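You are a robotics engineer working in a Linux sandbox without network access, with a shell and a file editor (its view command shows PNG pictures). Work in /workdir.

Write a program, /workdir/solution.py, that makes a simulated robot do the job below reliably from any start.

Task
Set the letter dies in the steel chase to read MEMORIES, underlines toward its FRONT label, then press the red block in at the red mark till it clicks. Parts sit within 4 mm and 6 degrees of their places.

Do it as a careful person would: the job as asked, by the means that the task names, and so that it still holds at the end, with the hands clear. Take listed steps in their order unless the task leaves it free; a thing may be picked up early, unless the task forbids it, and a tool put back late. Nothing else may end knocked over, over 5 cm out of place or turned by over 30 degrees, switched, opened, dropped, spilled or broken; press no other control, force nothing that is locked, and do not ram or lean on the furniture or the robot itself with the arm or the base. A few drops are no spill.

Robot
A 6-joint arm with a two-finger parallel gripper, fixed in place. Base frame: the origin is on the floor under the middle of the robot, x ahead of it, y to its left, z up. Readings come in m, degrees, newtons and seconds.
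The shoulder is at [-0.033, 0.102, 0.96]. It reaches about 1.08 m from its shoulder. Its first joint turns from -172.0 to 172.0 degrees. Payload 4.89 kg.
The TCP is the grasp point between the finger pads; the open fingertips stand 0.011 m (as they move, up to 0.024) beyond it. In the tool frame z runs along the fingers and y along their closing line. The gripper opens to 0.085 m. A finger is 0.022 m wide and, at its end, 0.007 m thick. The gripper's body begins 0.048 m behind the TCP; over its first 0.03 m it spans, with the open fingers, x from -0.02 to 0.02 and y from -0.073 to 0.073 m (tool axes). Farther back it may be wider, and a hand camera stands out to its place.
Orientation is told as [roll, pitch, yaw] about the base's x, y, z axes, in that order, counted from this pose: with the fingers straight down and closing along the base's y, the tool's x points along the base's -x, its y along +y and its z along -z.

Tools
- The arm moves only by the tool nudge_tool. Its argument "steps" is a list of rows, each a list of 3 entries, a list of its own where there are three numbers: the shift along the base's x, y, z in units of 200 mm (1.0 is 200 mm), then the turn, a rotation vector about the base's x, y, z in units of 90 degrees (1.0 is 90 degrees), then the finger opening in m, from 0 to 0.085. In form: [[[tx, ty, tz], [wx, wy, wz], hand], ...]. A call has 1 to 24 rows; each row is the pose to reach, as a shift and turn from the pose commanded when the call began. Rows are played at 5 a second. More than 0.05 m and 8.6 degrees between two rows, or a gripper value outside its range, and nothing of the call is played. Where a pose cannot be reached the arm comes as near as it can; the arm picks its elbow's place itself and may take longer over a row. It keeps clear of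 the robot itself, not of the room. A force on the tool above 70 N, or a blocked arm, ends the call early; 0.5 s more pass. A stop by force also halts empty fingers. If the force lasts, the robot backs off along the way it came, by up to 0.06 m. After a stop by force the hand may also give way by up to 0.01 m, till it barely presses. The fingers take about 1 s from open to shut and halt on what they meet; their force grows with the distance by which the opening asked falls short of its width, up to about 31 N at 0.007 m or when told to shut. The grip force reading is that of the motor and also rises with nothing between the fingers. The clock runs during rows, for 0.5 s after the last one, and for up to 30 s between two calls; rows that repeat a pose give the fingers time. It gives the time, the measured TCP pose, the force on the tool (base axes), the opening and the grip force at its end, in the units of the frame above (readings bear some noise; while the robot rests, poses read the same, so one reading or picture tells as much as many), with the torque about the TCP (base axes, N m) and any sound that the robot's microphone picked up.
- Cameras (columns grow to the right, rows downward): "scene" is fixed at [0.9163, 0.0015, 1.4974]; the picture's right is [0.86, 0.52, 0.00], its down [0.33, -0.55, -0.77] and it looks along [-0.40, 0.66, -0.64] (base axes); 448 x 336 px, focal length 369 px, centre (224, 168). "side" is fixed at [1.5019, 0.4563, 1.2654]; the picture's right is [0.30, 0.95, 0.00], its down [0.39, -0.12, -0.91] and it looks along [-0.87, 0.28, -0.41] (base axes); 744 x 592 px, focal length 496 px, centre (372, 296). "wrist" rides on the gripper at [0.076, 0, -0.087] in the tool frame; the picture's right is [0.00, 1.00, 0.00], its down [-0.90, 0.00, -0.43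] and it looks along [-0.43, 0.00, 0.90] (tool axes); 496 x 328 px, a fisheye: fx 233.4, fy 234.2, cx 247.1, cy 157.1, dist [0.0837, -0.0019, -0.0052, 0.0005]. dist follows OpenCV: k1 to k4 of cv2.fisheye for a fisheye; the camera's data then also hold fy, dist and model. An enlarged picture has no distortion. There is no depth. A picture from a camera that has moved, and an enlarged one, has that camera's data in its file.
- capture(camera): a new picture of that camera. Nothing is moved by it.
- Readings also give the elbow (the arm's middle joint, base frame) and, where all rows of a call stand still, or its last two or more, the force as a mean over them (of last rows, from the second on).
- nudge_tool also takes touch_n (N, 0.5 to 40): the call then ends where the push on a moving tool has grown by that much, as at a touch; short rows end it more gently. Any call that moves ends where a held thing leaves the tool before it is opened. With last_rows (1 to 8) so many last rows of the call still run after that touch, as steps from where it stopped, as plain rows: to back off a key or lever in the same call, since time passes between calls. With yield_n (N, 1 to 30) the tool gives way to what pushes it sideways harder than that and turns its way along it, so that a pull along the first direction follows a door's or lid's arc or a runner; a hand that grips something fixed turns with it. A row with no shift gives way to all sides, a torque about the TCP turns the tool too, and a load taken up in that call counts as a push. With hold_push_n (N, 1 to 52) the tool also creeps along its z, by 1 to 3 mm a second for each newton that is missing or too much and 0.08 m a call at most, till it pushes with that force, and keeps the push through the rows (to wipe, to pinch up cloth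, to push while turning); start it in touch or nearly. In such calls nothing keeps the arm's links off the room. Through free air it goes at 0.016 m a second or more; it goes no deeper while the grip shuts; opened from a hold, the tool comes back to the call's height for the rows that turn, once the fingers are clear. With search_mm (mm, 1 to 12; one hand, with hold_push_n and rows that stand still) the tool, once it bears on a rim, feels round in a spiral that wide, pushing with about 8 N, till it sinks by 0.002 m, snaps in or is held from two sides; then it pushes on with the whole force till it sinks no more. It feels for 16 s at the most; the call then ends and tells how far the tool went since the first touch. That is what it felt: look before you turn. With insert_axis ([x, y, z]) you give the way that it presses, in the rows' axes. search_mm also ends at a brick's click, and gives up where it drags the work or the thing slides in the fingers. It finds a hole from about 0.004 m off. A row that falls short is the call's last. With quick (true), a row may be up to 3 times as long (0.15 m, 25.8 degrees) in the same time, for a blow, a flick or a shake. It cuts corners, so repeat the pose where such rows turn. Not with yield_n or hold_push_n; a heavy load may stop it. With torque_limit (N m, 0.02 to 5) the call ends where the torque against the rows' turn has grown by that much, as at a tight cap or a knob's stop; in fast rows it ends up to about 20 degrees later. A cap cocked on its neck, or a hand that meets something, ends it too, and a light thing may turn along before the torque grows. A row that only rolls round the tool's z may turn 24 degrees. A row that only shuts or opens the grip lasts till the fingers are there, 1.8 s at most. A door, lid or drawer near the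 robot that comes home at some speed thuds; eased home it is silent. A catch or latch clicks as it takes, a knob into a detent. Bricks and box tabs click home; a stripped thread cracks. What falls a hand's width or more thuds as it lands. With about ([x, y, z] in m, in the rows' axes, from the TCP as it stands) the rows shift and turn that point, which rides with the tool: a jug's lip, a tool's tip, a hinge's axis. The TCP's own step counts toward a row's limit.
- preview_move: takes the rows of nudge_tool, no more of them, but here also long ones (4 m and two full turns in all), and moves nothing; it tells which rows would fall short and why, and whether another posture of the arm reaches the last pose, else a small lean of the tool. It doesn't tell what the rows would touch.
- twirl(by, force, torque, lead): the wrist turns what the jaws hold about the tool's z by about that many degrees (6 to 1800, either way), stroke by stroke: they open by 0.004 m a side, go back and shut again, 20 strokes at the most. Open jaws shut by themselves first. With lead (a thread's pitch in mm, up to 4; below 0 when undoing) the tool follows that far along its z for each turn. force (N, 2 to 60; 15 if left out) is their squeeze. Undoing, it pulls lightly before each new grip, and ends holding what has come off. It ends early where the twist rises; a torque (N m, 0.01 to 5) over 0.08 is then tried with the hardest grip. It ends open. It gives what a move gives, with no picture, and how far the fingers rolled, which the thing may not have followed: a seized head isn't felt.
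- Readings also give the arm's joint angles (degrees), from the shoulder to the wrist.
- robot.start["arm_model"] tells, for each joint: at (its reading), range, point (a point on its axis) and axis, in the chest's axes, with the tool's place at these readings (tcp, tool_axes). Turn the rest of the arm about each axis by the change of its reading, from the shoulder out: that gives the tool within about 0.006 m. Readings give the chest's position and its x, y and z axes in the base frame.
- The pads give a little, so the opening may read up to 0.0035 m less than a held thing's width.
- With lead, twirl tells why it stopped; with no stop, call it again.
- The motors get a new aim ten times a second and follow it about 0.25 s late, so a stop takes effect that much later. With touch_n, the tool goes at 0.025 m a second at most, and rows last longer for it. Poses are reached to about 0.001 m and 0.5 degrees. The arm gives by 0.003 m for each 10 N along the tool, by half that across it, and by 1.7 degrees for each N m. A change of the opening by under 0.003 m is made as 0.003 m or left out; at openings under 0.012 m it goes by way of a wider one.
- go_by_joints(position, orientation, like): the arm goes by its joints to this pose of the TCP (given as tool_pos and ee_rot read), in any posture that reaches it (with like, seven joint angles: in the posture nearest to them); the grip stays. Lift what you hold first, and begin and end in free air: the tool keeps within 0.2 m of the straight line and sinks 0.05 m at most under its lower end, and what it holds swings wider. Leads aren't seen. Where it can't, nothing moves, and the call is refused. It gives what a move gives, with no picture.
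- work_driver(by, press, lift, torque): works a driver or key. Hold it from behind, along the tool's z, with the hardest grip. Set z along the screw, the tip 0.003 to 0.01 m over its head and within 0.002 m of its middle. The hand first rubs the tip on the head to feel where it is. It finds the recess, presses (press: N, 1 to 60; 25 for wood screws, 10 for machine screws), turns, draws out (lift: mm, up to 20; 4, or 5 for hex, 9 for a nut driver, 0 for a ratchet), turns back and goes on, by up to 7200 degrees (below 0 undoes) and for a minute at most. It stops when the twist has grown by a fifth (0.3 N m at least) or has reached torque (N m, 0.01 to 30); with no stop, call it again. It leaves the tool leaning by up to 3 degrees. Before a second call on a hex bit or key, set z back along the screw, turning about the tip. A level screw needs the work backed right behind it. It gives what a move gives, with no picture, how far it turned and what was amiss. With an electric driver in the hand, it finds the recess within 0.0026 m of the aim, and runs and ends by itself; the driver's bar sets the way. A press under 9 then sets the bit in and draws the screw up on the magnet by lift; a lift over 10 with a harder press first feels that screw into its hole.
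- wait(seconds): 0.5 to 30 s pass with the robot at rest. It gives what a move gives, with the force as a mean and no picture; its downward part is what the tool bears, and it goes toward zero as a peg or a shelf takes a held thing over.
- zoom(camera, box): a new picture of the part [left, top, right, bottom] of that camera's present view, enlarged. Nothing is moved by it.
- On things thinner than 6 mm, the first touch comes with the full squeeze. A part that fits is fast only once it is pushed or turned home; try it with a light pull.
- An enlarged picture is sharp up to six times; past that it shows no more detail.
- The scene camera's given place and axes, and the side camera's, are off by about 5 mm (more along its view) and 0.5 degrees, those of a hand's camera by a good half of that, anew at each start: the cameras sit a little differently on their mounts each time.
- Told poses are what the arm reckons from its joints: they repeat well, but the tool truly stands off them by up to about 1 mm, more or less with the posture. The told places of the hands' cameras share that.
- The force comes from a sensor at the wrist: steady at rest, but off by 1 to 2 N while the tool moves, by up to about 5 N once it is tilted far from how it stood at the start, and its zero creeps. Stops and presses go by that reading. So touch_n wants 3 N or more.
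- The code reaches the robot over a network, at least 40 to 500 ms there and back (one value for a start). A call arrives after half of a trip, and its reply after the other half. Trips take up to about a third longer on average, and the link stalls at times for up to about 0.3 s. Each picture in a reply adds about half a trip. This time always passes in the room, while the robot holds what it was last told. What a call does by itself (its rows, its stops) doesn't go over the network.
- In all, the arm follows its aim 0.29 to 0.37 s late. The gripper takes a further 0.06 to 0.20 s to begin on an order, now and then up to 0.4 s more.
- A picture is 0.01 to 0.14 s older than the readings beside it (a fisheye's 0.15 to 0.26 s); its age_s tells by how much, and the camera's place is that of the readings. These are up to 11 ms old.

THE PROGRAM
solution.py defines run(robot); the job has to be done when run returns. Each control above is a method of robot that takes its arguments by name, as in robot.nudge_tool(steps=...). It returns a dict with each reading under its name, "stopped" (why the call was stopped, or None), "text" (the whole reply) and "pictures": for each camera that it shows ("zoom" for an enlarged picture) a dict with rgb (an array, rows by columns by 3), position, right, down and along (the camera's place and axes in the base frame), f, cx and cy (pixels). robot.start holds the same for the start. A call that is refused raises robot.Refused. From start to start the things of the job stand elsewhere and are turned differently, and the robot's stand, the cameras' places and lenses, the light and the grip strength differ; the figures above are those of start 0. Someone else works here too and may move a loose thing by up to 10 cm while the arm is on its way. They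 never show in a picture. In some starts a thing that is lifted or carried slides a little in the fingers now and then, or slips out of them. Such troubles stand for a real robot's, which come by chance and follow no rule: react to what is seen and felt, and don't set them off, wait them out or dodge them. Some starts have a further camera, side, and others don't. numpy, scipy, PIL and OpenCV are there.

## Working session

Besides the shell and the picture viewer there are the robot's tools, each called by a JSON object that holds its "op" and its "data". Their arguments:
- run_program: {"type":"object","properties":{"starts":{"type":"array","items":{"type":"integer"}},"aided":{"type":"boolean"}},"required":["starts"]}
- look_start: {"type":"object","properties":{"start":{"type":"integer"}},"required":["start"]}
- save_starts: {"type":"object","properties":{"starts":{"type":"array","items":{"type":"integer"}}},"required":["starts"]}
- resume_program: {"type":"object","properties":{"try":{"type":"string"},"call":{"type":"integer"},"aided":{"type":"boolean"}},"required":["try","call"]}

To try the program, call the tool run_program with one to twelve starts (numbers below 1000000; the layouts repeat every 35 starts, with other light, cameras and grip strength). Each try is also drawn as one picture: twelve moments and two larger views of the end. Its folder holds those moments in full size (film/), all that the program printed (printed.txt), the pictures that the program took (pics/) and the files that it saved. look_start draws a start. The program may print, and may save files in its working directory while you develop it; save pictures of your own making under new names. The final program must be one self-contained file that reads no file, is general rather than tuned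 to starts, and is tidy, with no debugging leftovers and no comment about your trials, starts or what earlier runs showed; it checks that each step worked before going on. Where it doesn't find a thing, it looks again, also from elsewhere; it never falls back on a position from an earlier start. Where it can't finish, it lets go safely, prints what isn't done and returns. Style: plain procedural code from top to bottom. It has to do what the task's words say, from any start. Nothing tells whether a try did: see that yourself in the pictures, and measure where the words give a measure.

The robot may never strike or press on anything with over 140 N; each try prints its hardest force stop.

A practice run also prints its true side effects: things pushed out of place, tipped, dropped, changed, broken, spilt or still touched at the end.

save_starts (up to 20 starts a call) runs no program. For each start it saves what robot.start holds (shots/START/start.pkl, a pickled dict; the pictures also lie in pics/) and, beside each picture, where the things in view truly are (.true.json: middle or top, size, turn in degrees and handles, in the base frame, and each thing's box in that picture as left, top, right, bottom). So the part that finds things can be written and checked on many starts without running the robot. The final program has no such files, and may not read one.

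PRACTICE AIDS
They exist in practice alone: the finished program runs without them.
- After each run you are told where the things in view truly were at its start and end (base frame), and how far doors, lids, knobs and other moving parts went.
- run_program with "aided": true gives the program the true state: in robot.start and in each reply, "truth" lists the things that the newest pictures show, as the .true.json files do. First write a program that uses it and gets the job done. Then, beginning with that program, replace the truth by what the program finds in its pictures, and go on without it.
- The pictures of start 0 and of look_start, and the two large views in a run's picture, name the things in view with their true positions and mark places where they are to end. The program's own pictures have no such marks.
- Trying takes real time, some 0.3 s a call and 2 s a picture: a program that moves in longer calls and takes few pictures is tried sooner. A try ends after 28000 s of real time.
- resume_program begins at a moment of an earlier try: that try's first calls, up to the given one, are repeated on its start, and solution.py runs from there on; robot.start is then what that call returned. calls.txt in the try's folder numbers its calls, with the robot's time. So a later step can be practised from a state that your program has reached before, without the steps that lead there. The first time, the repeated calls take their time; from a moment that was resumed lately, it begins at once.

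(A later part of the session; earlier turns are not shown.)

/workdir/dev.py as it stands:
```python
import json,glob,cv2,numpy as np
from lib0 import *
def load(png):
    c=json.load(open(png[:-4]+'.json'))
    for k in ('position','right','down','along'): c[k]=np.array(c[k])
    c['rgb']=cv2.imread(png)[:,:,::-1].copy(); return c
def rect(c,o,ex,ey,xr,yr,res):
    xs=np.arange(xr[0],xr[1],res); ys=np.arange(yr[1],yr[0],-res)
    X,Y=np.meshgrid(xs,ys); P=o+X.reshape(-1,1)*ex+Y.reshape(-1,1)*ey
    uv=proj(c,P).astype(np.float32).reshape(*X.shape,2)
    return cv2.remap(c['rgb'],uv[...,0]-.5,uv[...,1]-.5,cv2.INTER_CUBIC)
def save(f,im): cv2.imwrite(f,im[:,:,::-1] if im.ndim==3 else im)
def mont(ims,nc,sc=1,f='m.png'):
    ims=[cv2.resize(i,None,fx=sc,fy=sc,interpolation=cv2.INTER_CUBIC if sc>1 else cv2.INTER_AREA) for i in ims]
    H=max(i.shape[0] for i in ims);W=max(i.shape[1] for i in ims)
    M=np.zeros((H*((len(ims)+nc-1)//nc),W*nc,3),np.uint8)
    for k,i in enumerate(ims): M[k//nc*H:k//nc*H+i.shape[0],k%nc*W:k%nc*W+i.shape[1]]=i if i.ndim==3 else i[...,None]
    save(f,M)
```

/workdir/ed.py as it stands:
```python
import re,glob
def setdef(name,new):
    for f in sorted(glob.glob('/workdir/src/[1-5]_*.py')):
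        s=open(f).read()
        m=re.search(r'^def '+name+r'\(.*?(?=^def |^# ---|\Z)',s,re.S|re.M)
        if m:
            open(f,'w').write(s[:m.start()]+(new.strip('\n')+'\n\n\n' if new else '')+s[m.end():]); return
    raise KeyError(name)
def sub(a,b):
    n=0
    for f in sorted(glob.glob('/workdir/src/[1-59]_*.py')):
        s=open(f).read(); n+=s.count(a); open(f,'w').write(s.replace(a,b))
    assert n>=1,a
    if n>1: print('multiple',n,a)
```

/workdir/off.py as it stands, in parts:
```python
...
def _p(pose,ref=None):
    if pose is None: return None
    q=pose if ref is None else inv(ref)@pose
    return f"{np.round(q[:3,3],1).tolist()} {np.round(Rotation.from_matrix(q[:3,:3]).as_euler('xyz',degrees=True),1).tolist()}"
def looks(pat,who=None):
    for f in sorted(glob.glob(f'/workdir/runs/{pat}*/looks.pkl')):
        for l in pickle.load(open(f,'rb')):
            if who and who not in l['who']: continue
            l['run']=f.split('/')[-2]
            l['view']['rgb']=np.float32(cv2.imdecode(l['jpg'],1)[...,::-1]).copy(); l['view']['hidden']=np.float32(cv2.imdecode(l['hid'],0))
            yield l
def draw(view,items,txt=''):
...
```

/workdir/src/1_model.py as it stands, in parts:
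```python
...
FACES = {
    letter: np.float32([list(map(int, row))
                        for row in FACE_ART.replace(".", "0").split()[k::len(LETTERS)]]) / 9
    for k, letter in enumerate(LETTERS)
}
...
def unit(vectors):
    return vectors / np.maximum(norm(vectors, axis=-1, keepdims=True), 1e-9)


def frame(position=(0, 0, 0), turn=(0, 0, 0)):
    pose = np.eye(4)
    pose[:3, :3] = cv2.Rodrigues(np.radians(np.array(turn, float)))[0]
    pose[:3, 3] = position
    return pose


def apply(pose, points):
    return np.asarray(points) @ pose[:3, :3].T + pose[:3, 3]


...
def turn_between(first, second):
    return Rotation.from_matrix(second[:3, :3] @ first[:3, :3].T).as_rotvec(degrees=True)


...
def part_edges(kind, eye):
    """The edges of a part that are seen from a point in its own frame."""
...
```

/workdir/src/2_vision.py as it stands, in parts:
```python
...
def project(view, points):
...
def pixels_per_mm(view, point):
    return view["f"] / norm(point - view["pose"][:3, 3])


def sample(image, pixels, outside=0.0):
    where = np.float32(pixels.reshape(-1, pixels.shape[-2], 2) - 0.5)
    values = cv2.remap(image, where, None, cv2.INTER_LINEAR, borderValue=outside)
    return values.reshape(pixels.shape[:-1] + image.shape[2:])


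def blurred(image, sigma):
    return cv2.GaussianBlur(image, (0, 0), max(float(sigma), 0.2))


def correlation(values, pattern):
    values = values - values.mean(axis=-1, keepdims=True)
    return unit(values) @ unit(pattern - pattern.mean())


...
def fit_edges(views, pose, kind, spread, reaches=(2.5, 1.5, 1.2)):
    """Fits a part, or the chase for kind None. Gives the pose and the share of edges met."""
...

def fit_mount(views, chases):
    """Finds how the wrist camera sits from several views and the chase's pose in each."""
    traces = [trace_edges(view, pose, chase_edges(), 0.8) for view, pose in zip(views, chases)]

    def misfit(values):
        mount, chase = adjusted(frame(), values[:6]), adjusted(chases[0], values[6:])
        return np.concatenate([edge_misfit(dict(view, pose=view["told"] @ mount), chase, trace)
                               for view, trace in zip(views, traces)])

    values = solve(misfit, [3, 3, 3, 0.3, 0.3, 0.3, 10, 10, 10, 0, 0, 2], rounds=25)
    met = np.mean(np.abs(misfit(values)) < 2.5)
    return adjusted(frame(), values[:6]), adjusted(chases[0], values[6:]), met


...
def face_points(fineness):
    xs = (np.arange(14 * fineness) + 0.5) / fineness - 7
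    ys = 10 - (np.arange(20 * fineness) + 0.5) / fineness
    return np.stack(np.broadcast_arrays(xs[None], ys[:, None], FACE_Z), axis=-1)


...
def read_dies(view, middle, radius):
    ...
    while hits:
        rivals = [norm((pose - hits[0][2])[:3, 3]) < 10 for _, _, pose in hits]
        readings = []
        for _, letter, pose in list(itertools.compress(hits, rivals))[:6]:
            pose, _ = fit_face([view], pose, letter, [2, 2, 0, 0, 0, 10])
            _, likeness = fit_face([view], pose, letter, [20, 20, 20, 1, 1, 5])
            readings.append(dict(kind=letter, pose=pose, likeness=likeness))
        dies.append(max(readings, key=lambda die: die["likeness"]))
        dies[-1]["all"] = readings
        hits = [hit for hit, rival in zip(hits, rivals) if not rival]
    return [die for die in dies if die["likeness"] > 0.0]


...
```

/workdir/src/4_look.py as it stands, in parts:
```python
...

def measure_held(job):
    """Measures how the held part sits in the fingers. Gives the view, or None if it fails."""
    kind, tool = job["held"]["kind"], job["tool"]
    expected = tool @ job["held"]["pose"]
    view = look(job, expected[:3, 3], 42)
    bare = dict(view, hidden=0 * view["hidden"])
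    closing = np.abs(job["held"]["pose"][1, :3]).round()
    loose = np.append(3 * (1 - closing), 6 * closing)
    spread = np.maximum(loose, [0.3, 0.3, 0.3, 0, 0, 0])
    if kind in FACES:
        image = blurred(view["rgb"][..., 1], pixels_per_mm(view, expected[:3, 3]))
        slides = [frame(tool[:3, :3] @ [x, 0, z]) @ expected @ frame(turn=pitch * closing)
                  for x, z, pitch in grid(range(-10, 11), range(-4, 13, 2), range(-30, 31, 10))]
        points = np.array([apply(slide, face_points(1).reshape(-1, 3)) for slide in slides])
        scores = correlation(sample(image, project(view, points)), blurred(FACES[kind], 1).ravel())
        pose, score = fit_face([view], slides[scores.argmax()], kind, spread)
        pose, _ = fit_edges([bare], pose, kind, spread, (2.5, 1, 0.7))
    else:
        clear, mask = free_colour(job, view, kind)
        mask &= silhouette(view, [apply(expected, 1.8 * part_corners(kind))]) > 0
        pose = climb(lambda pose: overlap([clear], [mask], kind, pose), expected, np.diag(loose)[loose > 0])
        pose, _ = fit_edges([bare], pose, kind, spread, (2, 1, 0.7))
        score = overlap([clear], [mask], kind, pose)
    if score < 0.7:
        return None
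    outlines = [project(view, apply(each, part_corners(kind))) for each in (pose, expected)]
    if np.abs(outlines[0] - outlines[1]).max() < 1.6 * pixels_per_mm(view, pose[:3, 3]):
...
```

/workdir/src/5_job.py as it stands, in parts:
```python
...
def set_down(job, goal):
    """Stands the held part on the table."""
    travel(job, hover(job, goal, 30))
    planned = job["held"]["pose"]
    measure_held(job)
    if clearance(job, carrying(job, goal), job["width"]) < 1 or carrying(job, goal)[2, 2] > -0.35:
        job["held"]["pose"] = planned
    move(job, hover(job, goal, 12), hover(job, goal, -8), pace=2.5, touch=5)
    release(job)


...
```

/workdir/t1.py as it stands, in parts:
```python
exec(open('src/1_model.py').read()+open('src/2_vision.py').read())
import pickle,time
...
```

View /workdir/m.jpg

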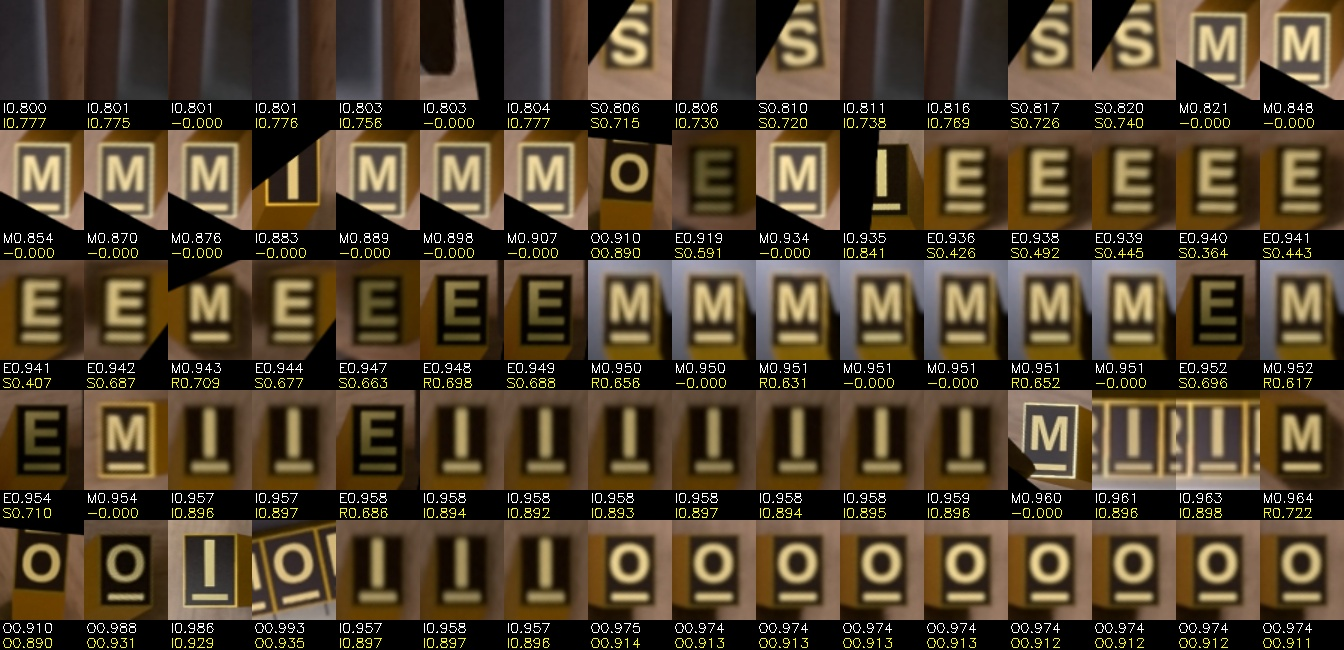

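```bash
cd /workdir && python3 - <<'EOF'
from ed import *
sub('''        dies[-1]["all"] = readings\n''','')
sub('die["likeness"] > 0.0]','die["likeness"] > 0.92]')
setdef('fit_mount','''
def edge_strength(view, kind, pose):
    """How strongly a view bears out the edges of a part at this pose."""
    ends = project(view, apply(pose, part_edges(kind, apply(inv(pose), view["pose"][:3, 3]))))
    ways = ends[:, 1] - ends[:, 0]
    pixels = np.linspace(ends[:, 0], ends[:, 1], 14, axis=1)[:, 1:-1]
    across = unit(ways[:, None, ::-1]) * [-1, 1] * 0.5 * pixels_per_mm(view, pose[:3, 3])
    jumps = np.sqrt(sample(view["rgb"], pixels + across)) - np.sqrt(sample(view["rgb"], pixels - across))
    jumps = norm(jumps.reshape(-1, 3, 4, 3).mean(axis=2), axis=2)
    return np.average(np.log1p(2 * jumps).mean(axis=1), weights=norm(ways, axis=1))


'''+re.search(r'^def fit_mount\(.*?(?=^def )',open('src/2_vision.py').read(),re.S|re.M).group(0))
setdef('measure_held','''
def measure_held(job):
    """Measures how the held part sits in the fingers, and gives the view."""
    kind, tool = job["held"]["kind"], job["tool"]
    expected = tool @ job["held"]["pose"]
    view = look(job, expected[:3, 3], 42)
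    bare = dict(view, hidden=0 * view["hidden"])
    closing = np.abs(job["held"]["pose"][1, :3]).round()
    # One picture shows depth poorly, so a part counts as slid only where that fits much better.
    pose, _ = fit_edges([bare], expected, kind, [0.3, 0.3, 0, 0, 0, 0], (1.5, 0.7))
    fits = [(1.12 * edge_strength(bare, kind, pose), pose)]
    for drop, pitch in itertools.product(range(-4, 13, 2), range(-24, 25, 8)):
        pose = frame(-drop * Z) @ expected @ frame(turn=pitch * closing)
        pose, _ = fit_edges([bare], pose, kind, [0.05, 0.05, 3, *6 * closing], (2, 1, 0.7))
        fits.append((edge_strength(bare, kind, pose), pose))
    job["held"]["pose"] = inv(tool) @ max(fits, key=lambda fit: fit[0])[1]
    job["fits"] = fits
    return view
''')
EOF
cat > t4.py <<'EOF'
exec(open('off.py').read())
ims=[]; rng=np.random.default_rng(0)
for l in looks(sys.argv[1],'measure_held'):
    if l['run']=='009_start11' and l['n']>100: continue
    look=lambda *a:l['view']; job=l['job']; exp=job['tool']@job['held']['pose']; k=job['held']['kind']
    t=time.time(); r=measure_held(job); t=time.time()-t; got=job['tool']@job['held']['pose']
    d=inv(exp)@got; F=job['fits']; b=max(F[1:],key=lambda f:f[0])
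    s=f"{l['run'][4:]} {l['n']} {k[:3]} {_p(d)} H0 {F[0][0]/1.12:.2f} H1 {b[0]:.2f} {_p(b[1],exp)} |"
    cl=np.abs(job['held']['pose'][1,:3]).round()
    for drop,pitch in((2.5,0),(5,0),(3,7),(8,-13)):
        job['held']['pose']=inv(job['tool'])@frame(drop*Z)@exp@frame(turn=pitch*cl)
        measure_held(job); e=inv(got)@job['tool']@job['held']['pose']; foot=apply(e,-13*Z)
        s+=f" ({foot[:2]@(1-cl[:2]):.1f} {foot[2]:.1f} {turn_between(frame(),e)@cl:.0f})"
    print(s)
    if abs(d[2,3])>.01 and len(ims)<12: ims.append(draw(l['view'],[(k,got,(0,255,0))],f"{l['run'][4:]} {l['n']}"))
print(t)
if ims: mont(ims,4,.75,'m.jpg')
EOF
python3 t4.py 009
```

```text
start1 29 M [0.1, -0.4, 0.0] [-0.0, 0.0, -0.0] H0 2.33 H1 2.47 [0.4, -0.4, -0.5] [-0.0, 1.0, -0.0] | (0.1 -13.5 1) (0.1 -13.6 1) (0.2 -13.7 1) (-0.1 -13.5 2)
start1 44 E [0.2, -0.3, 0.0] [0.0, 0.0, 0.0] H0 2.47 H1 2.57 [0.4, -0.3, -0.3] [0.0, 1.1, 0.0] | (-0.2 -13.1 1) (-0.1 -13.2 1) (-0.1 -13.3 1) (-0.2 -13.2 1)
start1 59 M [-0.4, 0.3, -0.0] [-0.0, 0.0, 0.0] H0 2.55 H1 2.53 [-0.0, 0.2, 0.2] [-0.0, -1.1, -0.0] | (1.9 -10.5 -0) (0.5 -13.0 -1) (0.6 -12.8 -1) (0.6 -12.8 -1)
start1 74 O [0.1, -0.5, 0.0] [-0.0, 0.0, 0.0] H0 2.48 H1 2.52 [0.3, -0.4, -0.4] [-0.0, 1.1, 0.0] | (-0.1 -13.4 1) (0.0 -13.6 1) (0.1 -13.7 1) (-0.2 -13.2 1)
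start1 89 R [0.4, -0.1, -0.0] [-0.0, 0.0, -0.0] H0 2.47 H1 2.56 [0.5, -0.1, -0.3] [-0.0, 1.3, -0.0] | (-0.3 -13.0 1) (-0.3 -13.1 1) (-0.3 -13.2 1) (-0.3 -13.0 1)
start1 104 I [-0.2, 0.2, 0.0] [0.0, 0.0, -0.0] H0 2.57 H1 2.55 [-0.5, 0.2, -0.4] [0.0, -3.5, -0.0] | (0.6 -13.4 -4) (0.8 -13.2 -3) (0.8 -13.1 -3) (0.5 -13.4 -4)
start1 191 E [-1.0, 0.4, 0.0] [0.0, 0.0, 0.0] H0 2.45 H1 2.34 [-0.7, 0.3, 0.2] [-0.0, -3.6, -0.0] | (1.1 -12.9 -4) (1.2 -12.8 -4) (1.2 -12.8 -4) (1.1 -12.9 -4)
start1 212 S [-0.7, 0.2, 0.0] [0.0, 0.0, -0.0] H0 2.48 H1 2.39 [-0.2, 0.1, 0.6] [0.0, -1.1, -0.0] | (1.5 -10.5 0) (2.0 -8.0 0) (0.8 -12.3 -1) (0.8 -12.5 -1)
start1 232 red [-0.2, -0.2, 0.0] [0.0, 0.0, -0.0] H0 2.14 H1 2.24 [-0.2, -0.6, 0.0] [-0.0, -0.3, 0.0] | (0.3 -13.1 -0) (0.4 -13.1 -0) (0.4 -13.2 -0) (0.4 -13.2 -0)
start11 24 M [0.1, -0.2, 0.4] [-2.9, 0.0, -0.0] H0 2.32 H1 2.62 [0.1, -0.2, 0.4] [-2.9, 0.0, 0.0] | (0.1 -13.1 0) (0.3 -13.3 -0) (0.3 -13.3 -0) (-0.3 -12.7 0)
start11 44 E [0.1, 0.2, 0.0] [-0.0, 0.0, -0.0] H0 2.41 H1 2.61 [0.1, -0.2, 0.1] [-3.0, 0.0, 0.0] | (-0.8 -12.8 -2) (-0.9 -12.9 -3) (-0.6 -13.1 -3) (-1.2 -12.9 -3)
start11 47 E [-0.2, -0.1, 0.3] [-2.6, 0.0, -0.0] H0 2.35 H1 2.65 [-0.2, -0.1, 0.3] [-2.6, 0.0, -0.0] | (-0.0 -13.2 -0) (1.0 -13.5 0) (0.3 -13.3 -0) (0.4 -13.4 -0)
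start11 79 E [-0.1, -0.5, -0.0] [0.0, 0.0, -0.0] H0 2.46 H1 2.61 [-0.1, 0.5, -1.8] [-6.4, 0.0, 0.0] | (-0.7 -14.2 -6) (0.2 -14.8 -2) (-0.1 -13.9 -2) (-0.6 -14.4 -6)
start11 90 E [0.1, 0.3, -0.0] [-0.0, 0.0, 0.0] H0 2.33 H1 2.56 [0.1, -0.4, 0.6] [-2.3, 0.0, 0.0] | (-1.1 -12.6 -3) (-1.1 -12.7 -3) (-1.0 -12.6 -3) (-1.2 -12.6 -3)
start11 93 E [-0.2, 0.1, 0.1] [-10.3, 0.0, 0.0] H0 2.24 H1 2.55 [-0.2, 0.1, 0.1] [-10.3, 0.0, 0.0] | (0.3 -13.2 -0) (2.4 -13.6 6) (0.2 -13.2 -0) (1.5 -12.8 7)
start29 30 M [0.0, 0.1, -0.0] [-0.0, 0.0, 0.0] H0 2.34 H1 2.58 [-0.2, -0.1, -0.7] [-0.0, -3.1, 0.0] | (0.2 -14.0 -3) (0.2 -14.0 -3) (0.3 -13.8 -3) (0.4 -13.8 -3)
start29 45 E [0.2, -0.4, -5.0] [-0.0, -13.9, 0.0] H0 1.94 H1 2.31 [0.2, -0.4, -5.0] [-0.0, -13.9, 0.0] | (0.1 -12.8 0) (-0.2 -12.9 0) (-0.1 -13.0 0) (-0.1 -12.9 0)
start29 60 M [0.1, -0.5, -2.9] [0.0, -11.3, -0.0] H0 1.75 H1 2.14 [0.1, -0.5, -2.9] [-0.0, -11.3, -0.0] | (-0.3 -13.2 0) (-0.1 -13.1 0) (-0.2 -13.1 0) (-0.0 -13.0 0)
start29 76 O [-0.0, -0.1, 0.0] [0.0, 0.0, 0.0] H0 2.97 H1 2.85 [0.1, -0.1, -0.2] [-0.0, 3.4, 0.0] | (-0.6 -12.8 2) (-0.7 -13.2 3) (-0.5 -12.9 1) (-0.5 -12.8 1)
start29 92 R [-0.1, -0.1, -3.5] [-0.0, -11.1, 0.0] H0 1.87 H1 2.21 [-0.1, -0.1, -3.5] [-0.0, -11.1, 0.0] | (0.0 -13.0 0) (0.2 -12.9 -0) (0.1 -13.0 0) (0.0 -13.0 -0)
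start29 107 I [-0.3, -0.0, 0.1] [-0.0, -3.1, -0.0] H0 1.81 H1 2.20 [-0.3, -0.0, 0.1] [-0.0, -3.1, -0.0] | (0.1 -12.9 0) (-0.2 -13.3 -0) (-0.1 -13.1 -0) (0.0 -13.0 -0)
start29 122 E [-0.2, -0.1, -4.7] [0.0, -13.1, -0.0] H0 1.87 H1 2.59 [-0.2, -0.1, -4.7] [0.0, -13.1, -0.0] | (0.1 -12.9 0) (0.1 -12.9 0) (0.1 -12.9 0) (0.2 -12.8 0)
start5 26 M [0.7, -0.8, -0.0] [-0.0, 0.0, -0.0] H0 2.45 H1 2.48 [0.3, -0.5, -10.0] [0.0, -27.6, -0.0] | (-1.5 -10.5 0) (-0.6 -12.6 1) (-0.6 -12.6 1) (-0.7 -12.5 1)
start5 41 E [-0.6, 0.3, 0.0] [-0.0, 0.0, -0.0] H0 2.21 H1 2.19 [-0.5, 0.3, -0.1] [-0.0, -1.2, -0.0] | (1.8 -10.5 0) (2.3 -16.1 -9) (2.3 -16.2 -9) (0.2 -13.4 -1)
start5 56 M [0.1, -0.8, 0.0] [0.0, 0.0, -0.0] H0 2.37 H1 2.39 [0.2, -0.7, -0.3] [-0.0, 0.9, -0.0] | (-1.5 -10.5 0) (-0.0 -13.5 1) (0.1 -13.6 1) (-0.2 -13.2 1)
start5 71 O [0.4, -0.8, 0.0] [-0.0, 0.0, 0.0] H0 2.43 H1 2.42 [0.3, -0.7, -0.1] [-0.0, 1.4, 0.0] | (-1.6 -10.5 0) (-0.4 -13.0 1) (-0.3 -13.1 1) (-0.4 -13.1 1)
start5 86 R [-0.0, 0.4, -0.0] [-0.0, 0.0, 0.0] H0 2.12 H1 2.16 [-0.3, 0.5, -0.6] [0.0, -1.2, 0.0] | (1.7 -10.5 0) (-0.1 -13.8 -1) (-0.1 -13.7 -1) (-0.1 -13.6 -1)
start5 114 I [-0.6, 0.3, 0.0] [-0.0, 0.0, -0.0] H0 2.17 H1 2.20 [-0.4, 0.3, -0.0] [-0.0, -1.6, -0.0] | (1.7 -10.5 0) (0.5 -13.1 -2) (0.4 -13.2 -2) (0.4 -13.2 -2)
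start5 130 E [-0.5, 0.2, -0.0] [-0.0, 0.0, 0.0] H0 2.12 H1 2.22 [-0.2, 0.4, -3.3] [-0.0, -11.5, 0.0] | (3.0 -15.9 -11) (0.8 -12.7 -3) (-10.8 -26.5 33) (2.9 -16.1 -11)
start5 145 S [0.0, 0.5, -0.0] [-0.0, 0.0, -0.0] H0 2.15 H1 2.28 [-0.4, 0.6, -0.7] [0.0, -3.0, -0.0] | (0.2 -13.7 -3) (0.2 -13.8 -3) (-12.3 -26.0 37) (0.2 -13.8 -3)
start5 165 red [-0.1, -0.1, 0.0] [0.0, 0.0, 0.0] H0 1.90 H1 1.90 [2.0, -0.3, 1.3] [0.0, 0.0, -0.0] | (-0.0 -13.0 0) (-0.3 -13.4 -1) (1.1 -12.2 -0) (-1.2 -13.9 -1)
start5 181 red [1.1, -0.1, 0.0] [-0.0, 0.0, -0.0] H0 2.18 H1 2.15 [0.6, -0.1, 0.9] [-0.0, -0.2, -0.0] | (-1.2 -10.5 0) (-0.3 -12.3 -0) (-0.3 -12.3 -0) (-0.4 -12.1 -0)
start5 196 red [0.5, 0.5, 0.0] [0.0, 0.0, -0.0] H0 2.52 H1 2.51 [0.3, 0.5, -0.4] [0.0, 0.2, -0.0] | (-0.3 -13.4 0) (-0.3 -13.4 0) (-0.3 -13.3 0) (-0.3 -13.3 0)
0.5832414627075195
```

View /workdir/m.jpg

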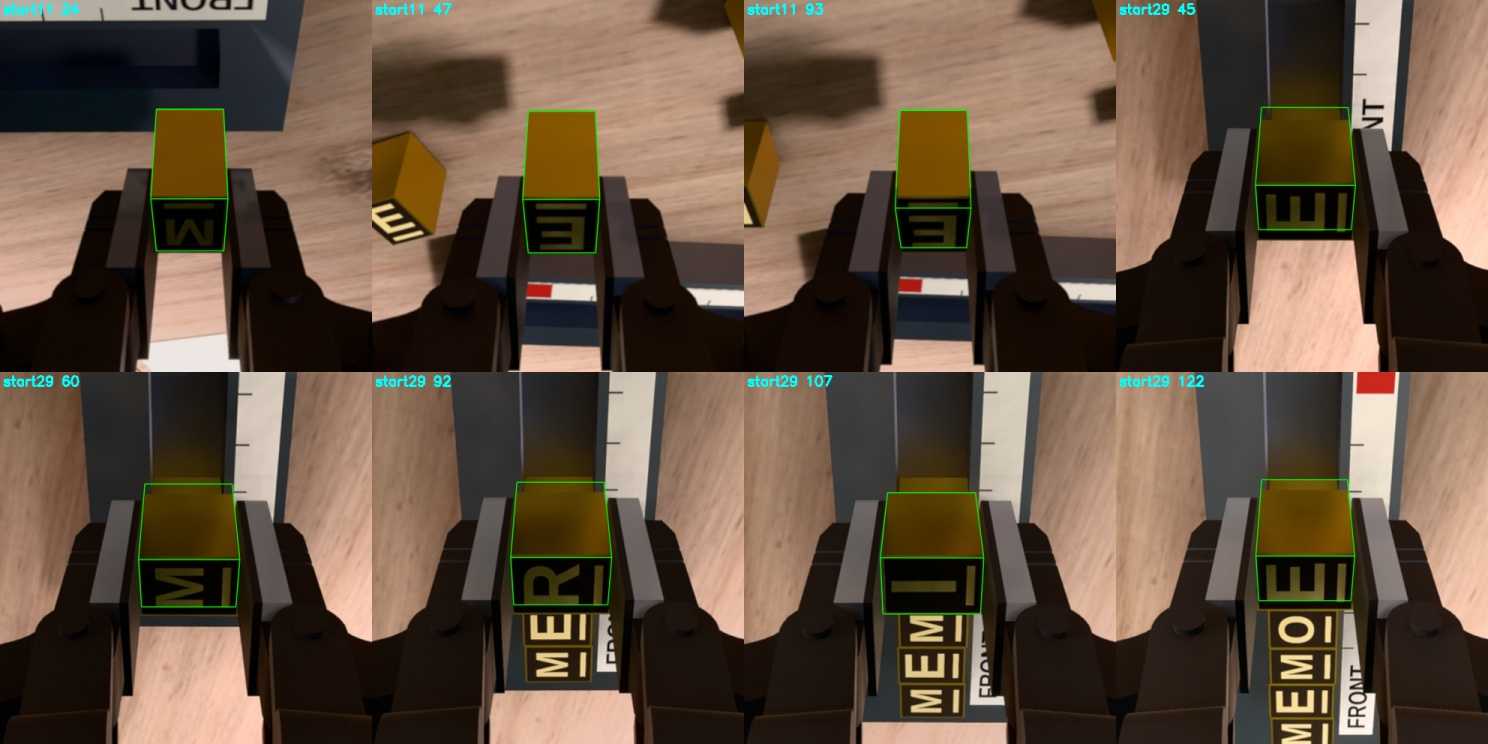

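```bash
cd /workdir && python3 - <<'EOF'
from ed import *
setdef('edge_strength','''
def support(view, kind, pose):
    """How strongly a view bears out the edges, and the letter, of a part at this pose."""
    ends = project(view, apply(pose, part_edges(kind, apply(inv(pose), view["pose"][:3, 3]))))
    ways = ends[:, 1] - ends[:, 0]
    pixels = np.linspace(ends[:, 0], ends[:, 1], 14, axis=1)[:, 1:-1]
    across = unit(ways[:, None, ::-1]) * [-1, 1] * 0.7 * pixels_per_mm(view, pose[:3, 3])
    inner, outer = (np.sqrt(sample(view["rgb"], pixels + side * across)) for side in (1, -1))
    jumps = norm((inner - outer).reshape(-1, 3, 4, 3).mean(axis=2), axis=2)
    strength = np.average(np.log1p(2 * jumps).mean(axis=1), weights=norm(ways, axis=1))
    if kind in FACES:
        face = np.sqrt(sample(view["rgb"], project(view, apply(pose, face_points(1))))[..., 1])
        strength += correlation(blurred(face, 0.6).ravel(), blurred(FACES[kind], 0.6).ravel())
    return strength
''')
setdef('measure_held','''
def measure_held(job):
    """Measures how the held part sits in the fingers, and gives the view."""
    kind, tool = job["held"]["kind"], job["tool"]
    expected = tool @ job["held"]["pose"]
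    view = look(job, expected[:3, 3], 42)
    bare = dict(view, hidden=0 * view["hidden"])
    closing = np.abs(job["held"]["pose"][1, :3]).round()
    # One picture shows depth poorly, so a part counts as slid only where that fits much better.
    pose, _ = fit_edges([bare], expected, kind, [0.3, 0.3, 0, 0, 0, 0], (1.2, 0.7))
    fits = [(support(bare, kind, pose) + 0.25, pose)]
    for drop, pitch in itertools.product(range(-4, 13, 2), range(-24, 25, 8)):
        pose = frame(-drop * Z) @ expected @ frame(turn=pitch * closing)
        for turning in (0, 6):
            pose, _ = fit_edges([bare], pose, kind, [0.05, 0.05, 3, *turning * closing], (1.5, 0.7))
            fits.append((support(bare, kind, pose) - 0.015 * norm(turn_between(pose, expected)), pose))
    job["held"]["pose"] = inv(tool) @ max(fits, key=lambda fit: fit[0])[1]
    job["fits"] = fits
    return view
''')
EOF
sed -i 's#F\[0\]\[0\]/1.12#F[0][0]-.25#' t4.py; python3 t4.py 009
```

```text
start1 29 M [0.1, -0.3, 0.0] [-0.0, 0.0, -0.0] H0 3.51 H1 3.53 [0.2, -0.3, -0.2] [-0.0, 1.0, -0.0] | (-0.1 -13.4 1) (-0.1 -13.3 1) (-0.1 -13.2 1) (-0.1 -13.3 1)
start1 44 E [0.3, -0.3, 0.0] [0.0, 0.0, 0.0] H0 3.47 H1 3.55 [0.0, -0.3, 0.3] [0.0, 0.9, 0.0] | (-0.5 -12.7 1) (-0.5 -12.7 1) (-0.4 -12.7 1) (-0.4 -12.9 1)
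start1 59 M [-0.4, 0.3, -0.0] [-0.0, 0.0, 0.0] H0 3.40 H1 3.48 [-0.1, 0.2, 0.3] [-0.0, 0.0, 0.0] | (0.3 -12.7 -0) (0.3 -12.7 -0) (0.5 -12.9 -1) (0.7 -12.7 -1)
start1 74 O [0.1, -0.5, 0.0] [-0.0, 0.0, 0.0] H0 3.45 H1 3.51 [0.2, -0.5, -0.3] [0.0, 1.1, 0.0] | (-1.5 -10.5 0) (-0.2 -13.2 1) (-0.1 -13.3 1) (-0.2 -13.1 1)
start1 89 R [0.4, -0.1, -0.0] [-0.0, 0.0, -0.0] H0 3.44 H1 3.50 [0.2, -0.1, 0.2] [-0.0, 1.2, -0.0] | (-0.4 -12.9 1) (-0.4 -12.9 1) (-0.4 -12.9 1) (-0.5 -12.7 1)
start1 104 I [-0.3, 0.2, 0.0] [0.0, 0.0, -0.0] H0 3.43 H1 3.54 [-0.1, 0.2, 0.0] [-0.0, 0.0, -0.0] | (0.2 -12.9 -0) (0.2 -12.8 -0) (0.4 -12.9 -1) (1.0 -13.4 -5)
start1 191 E [-1.0, 0.4, 0.0] [0.0, 0.0, 0.0] H0 3.34 H1 3.34 [0.1, 0.2, 1.2] [0.0, 0.0, -0.0] | (1.0 -11.8 -0) (1.0 -11.8 -0) (1.1 -12.1 -1) (2.0 -12.5 -5)
start1 212 S [-0.7, 0.2, -0.0] [0.0, 0.0, -0.0] H0 3.33 H1 3.34 [0.1, 0.0, 1.1] [0.0, 0.0, -0.0] | (1.5 -10.5 0) (0.8 -11.9 0) (1.1 -11.8 -1) (0.8 -12.1 -0)
start1 232 red [-0.2, -0.2, -0.0] [0.0, 0.0, -0.0] H0 2.30 H1 2.39 [0.0, -0.6, -0.1] [-0.0, -0.2, -0.0] | (0.3 -13.1 -0) (0.3 -13.1 -0) (0.3 -13.1 -0) (0.4 -13.2 -0)
start11 24 M [0.1, 0.2, 0.0] [-0.0, 0.0, 0.0] H0 3.54 H1 3.60 [0.1, -0.0, 0.3] [-2.7, 0.0, 0.0] | (-0.5 -12.6 -1) (-0.4 -12.6 -1) (-1.2 -12.6 -3) (-1.1 -12.6 -3)
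start11 44 E [0.1, 0.2, 0.0] [-0.0, 0.0, -0.0] H0 3.58 H1 3.57 [0.1, 0.5, -0.2] [-1.4, 0.0, -0.0] | (-0.3 -12.9 -0) (-0.3 -12.9 -0) (-0.5 -13.0 -2) (-0.9 -12.6 -1)
start11 47 E [-0.2, 0.1, 0.0] [0.0, 0.0, -0.0] H0 3.54 H1 3.60 [-0.2, 0.0, 0.2] [-0.0, 0.0, -0.0] | (-0.1 -12.8 0) (-0.1 -12.7 0) (-0.3 -12.7 -1) (-0.4 -12.9 -1)
start11 79 E [-0.1, -0.5, -0.0] [0.0, 0.0, -0.0] H0 3.46 H1 3.51 [-0.1, -0.4, -0.5] [-0.9, 0.0, 0.0] | (-0.0 -13.6 -1) (-0.0 -13.6 -1) (0.1 -13.9 -1) (0.2 -13.8 -1)
start11 90 E [0.1, 0.3, -0.0] [-0.0, 0.0, 0.0] H0 3.55 H1 3.62 [0.1, 0.6, 0.0] [0.0, 0.0, 0.0] | (-0.8 -12.9 -3) (-0.4 -12.5 -0) (-0.6 -12.5 -1) (-1.0 -12.9 -3)
start11 93 E [-0.2, 0.2, -0.0] [-0.0, 0.0, 0.0] H0 3.45 H1 3.57 [-0.2, 0.0, 0.4] [0.0, 0.0, 0.0] | (-0.2 -12.6 -0) (-0.2 -12.6 -0) (-0.5 -12.5 -1) (-0.6 -13.2 -4)
start29 30 M [0.1, 0.1, 0.0] [-0.0, 0.0, 0.0] H0 3.28 H1 3.47 [-0.1, -0.1, -0.5] [0.0, -3.1, -0.0] | (0.3 -13.9 -3) (0.4 -13.7 -3) (0.3 -12.9 -1) (0.4 -13.8 -3)
start29 45 E [0.6, 0.2, 0.0] [-0.0, 0.0, 0.0] H0 2.98 H1 3.20 [-0.4, -0.1, -1.4] [-0.0, -3.7, 0.0] | (-0.1 -14.2 -4) (-0.1 -14.2 -4) (0.1 -13.9 -4) (0.4 -14.2 -5)
start29 60 M [-0.3, -0.3, -0.2] [-0.0, -3.8, -0.0] H0 2.79 H1 3.04 [-0.3, -0.3, -0.2] [-0.0, -3.8, -0.0] | (0.1 -12.9 0) (0.1 -12.8 0) (0.4 -13.0 -1) (0.0 -12.8 0)
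start29 76 O [-0.0, -0.1, 0.0] [0.0, 0.0, 0.0] H0 3.67 H1 3.68 [-0.2, -0.1, 0.3] [0.0, 0.0, 0.0] | (-0.2 -12.7 -0) (-0.2 -12.7 -0) (-0.6 -14.1 5) (-0.4 -13.7 4)
start29 92 R [-0.3, 0.0, -0.4] [-0.0, -3.2, 0.0] H0 2.93 H1 3.20 [-0.3, 0.0, -0.4] [-0.0, -3.2, 0.0] | (0.2 -12.5 0) (0.0 -12.8 0) (0.0 -12.8 0) (0.6 -13.3 -2)
start29 107 I [-0.3, -0.1, 0.1] [0.0, -3.1, -0.0] H0 2.83 H1 3.19 [-0.3, -0.1, 0.1] [0.0, -3.1, -0.0] | (-0.2 -13.3 -0) (-0.1 -13.2 -0) (-0.1 -13.2 -0) (0.6 -13.4 -2)
start29 122 E [-0.1, 0.3, -0.9] [0.0, -4.5, -0.0] H0 2.78 H1 3.13 [-0.1, 0.3, -0.9] [-0.0, -4.5, -0.0] | (-0.1 -13.3 -0) (-0.1 -13.2 -0) (-0.0 -13.2 -0) (-0.1 -13.4 -1)
start5 26 M [0.7, -0.8, 0.0] [-0.0, 0.0, -0.0] H0 3.39 H1 3.44 [0.2, -0.7, 0.6] [0.0, 1.2, -0.0] | (-1.5 -10.5 0) (-0.8 -12.3 1) (-0.9 -12.2 1) (-0.8 -12.3 1)
start5 41 E [-0.6, 0.3, 0.0] [-0.0, 0.0, -0.0] H0 3.07 H1 3.01 [-0.3, 0.4, 0.2] [0.0, -1.4, -0.0] | (0.6 -12.8 -1) (0.3 -13.2 -1) (0.6 -12.7 -1) (1.6 -13.0 -5)
start5 56 M [0.1, -0.8, 0.0] [0.0, 0.0, -0.0] H0 3.47 H1 3.49 [-0.1, -0.8, 0.1] [0.0, 0.8, -0.0] | (-1.5 -10.5 0) (-0.3 -12.9 1) (-0.3 -13.0 1) (-0.2 -13.1 1)
start5 71 O [0.4, -0.8, 0.0] [-0.0, 0.0, 0.0] H0 3.41 H1 3.47 [0.1, -0.8, 0.3] [0.0, 1.3, 0.0] | (-1.6 -10.5 0) (-0.5 -12.9 1) (-0.6 -12.8 1) (-0.6 -12.8 1)
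start5 86 R [-0.0, 0.4, -0.0] [-0.0, 0.0, 0.0] H0 2.86 H1 2.86 [-0.6, 0.5, -0.8] [0.0, -2.8, 0.0] | (0.0 -14.0 -3) (0.0 -13.6 -2) (0.0 -13.6 -2) (-0.0 -13.5 -1)
start5 114 I [-0.6, 0.3, -0.0] [-0.0, 0.0, -0.0] H0 2.88 H1 2.89 [-0.4, 0.4, 0.1] [0.0, -2.3, 0.0] | (0.5 -13.4 -3) (0.6 -13.0 -2) (0.7 -13.1 -3) (1.4 -13.2 -5)
start5 130 E [-0.5, 0.2, 0.0] [-0.0, 0.0, 0.0] H0 3.01 H1 2.92 [-0.4, 0.4, -0.9] [-0.0, -5.1, 0.0] | (0.5 -13.2 -3) (1.3 -13.6 -5) (0.5 -13.1 -3) (1.4 -13.2 -5)
start5 145 S [0.0, 0.5, 0.0] [-0.0, 0.0, -0.0] H0 2.99 H1 3.07 [-0.4, 0.6, -0.7] [-0.0, -3.1, 0.0] | (0.2 -13.9 -3) (0.1 -13.9 -3) (0.3 -13.6 -3) (0.3 -13.7 -3)
start5 165 red [-0.1, -0.1, -0.0] [0.0, 0.0, 0.0] H0 1.99 H1 2.01 [1.9, -0.2, 1.2] [0.0, 0.0, 0.0] | (-0.1 -13.0 0) (-0.8 -13.5 0) (-0.6 -13.5 -1) (1.4 -13.9 -13)
start5 181 red [1.0, -0.1, 0.0] [-0.0, 0.0, -0.0] H0 2.27 H1 2.25 [0.4, -0.1, 1.3] [0.0, -0.2, -0.0] | (-1.2 -10.5 0) (-0.5 -11.8 -0) (-0.6 -11.7 -0) (-0.6 -11.7 -0)
start5 196 red [0.5, 0.5, 0.0] [0.0, 0.0, -0.0] H0 2.58 H1 2.58 [0.3, 0.6, -0.3] [0.0, 0.2, -0.0] | (-0.3 -13.3 0) (-0.2 -13.2 0) (-0.3 -13.3 0) (-0.1 -13.0 0)
0.6144158840179443
```

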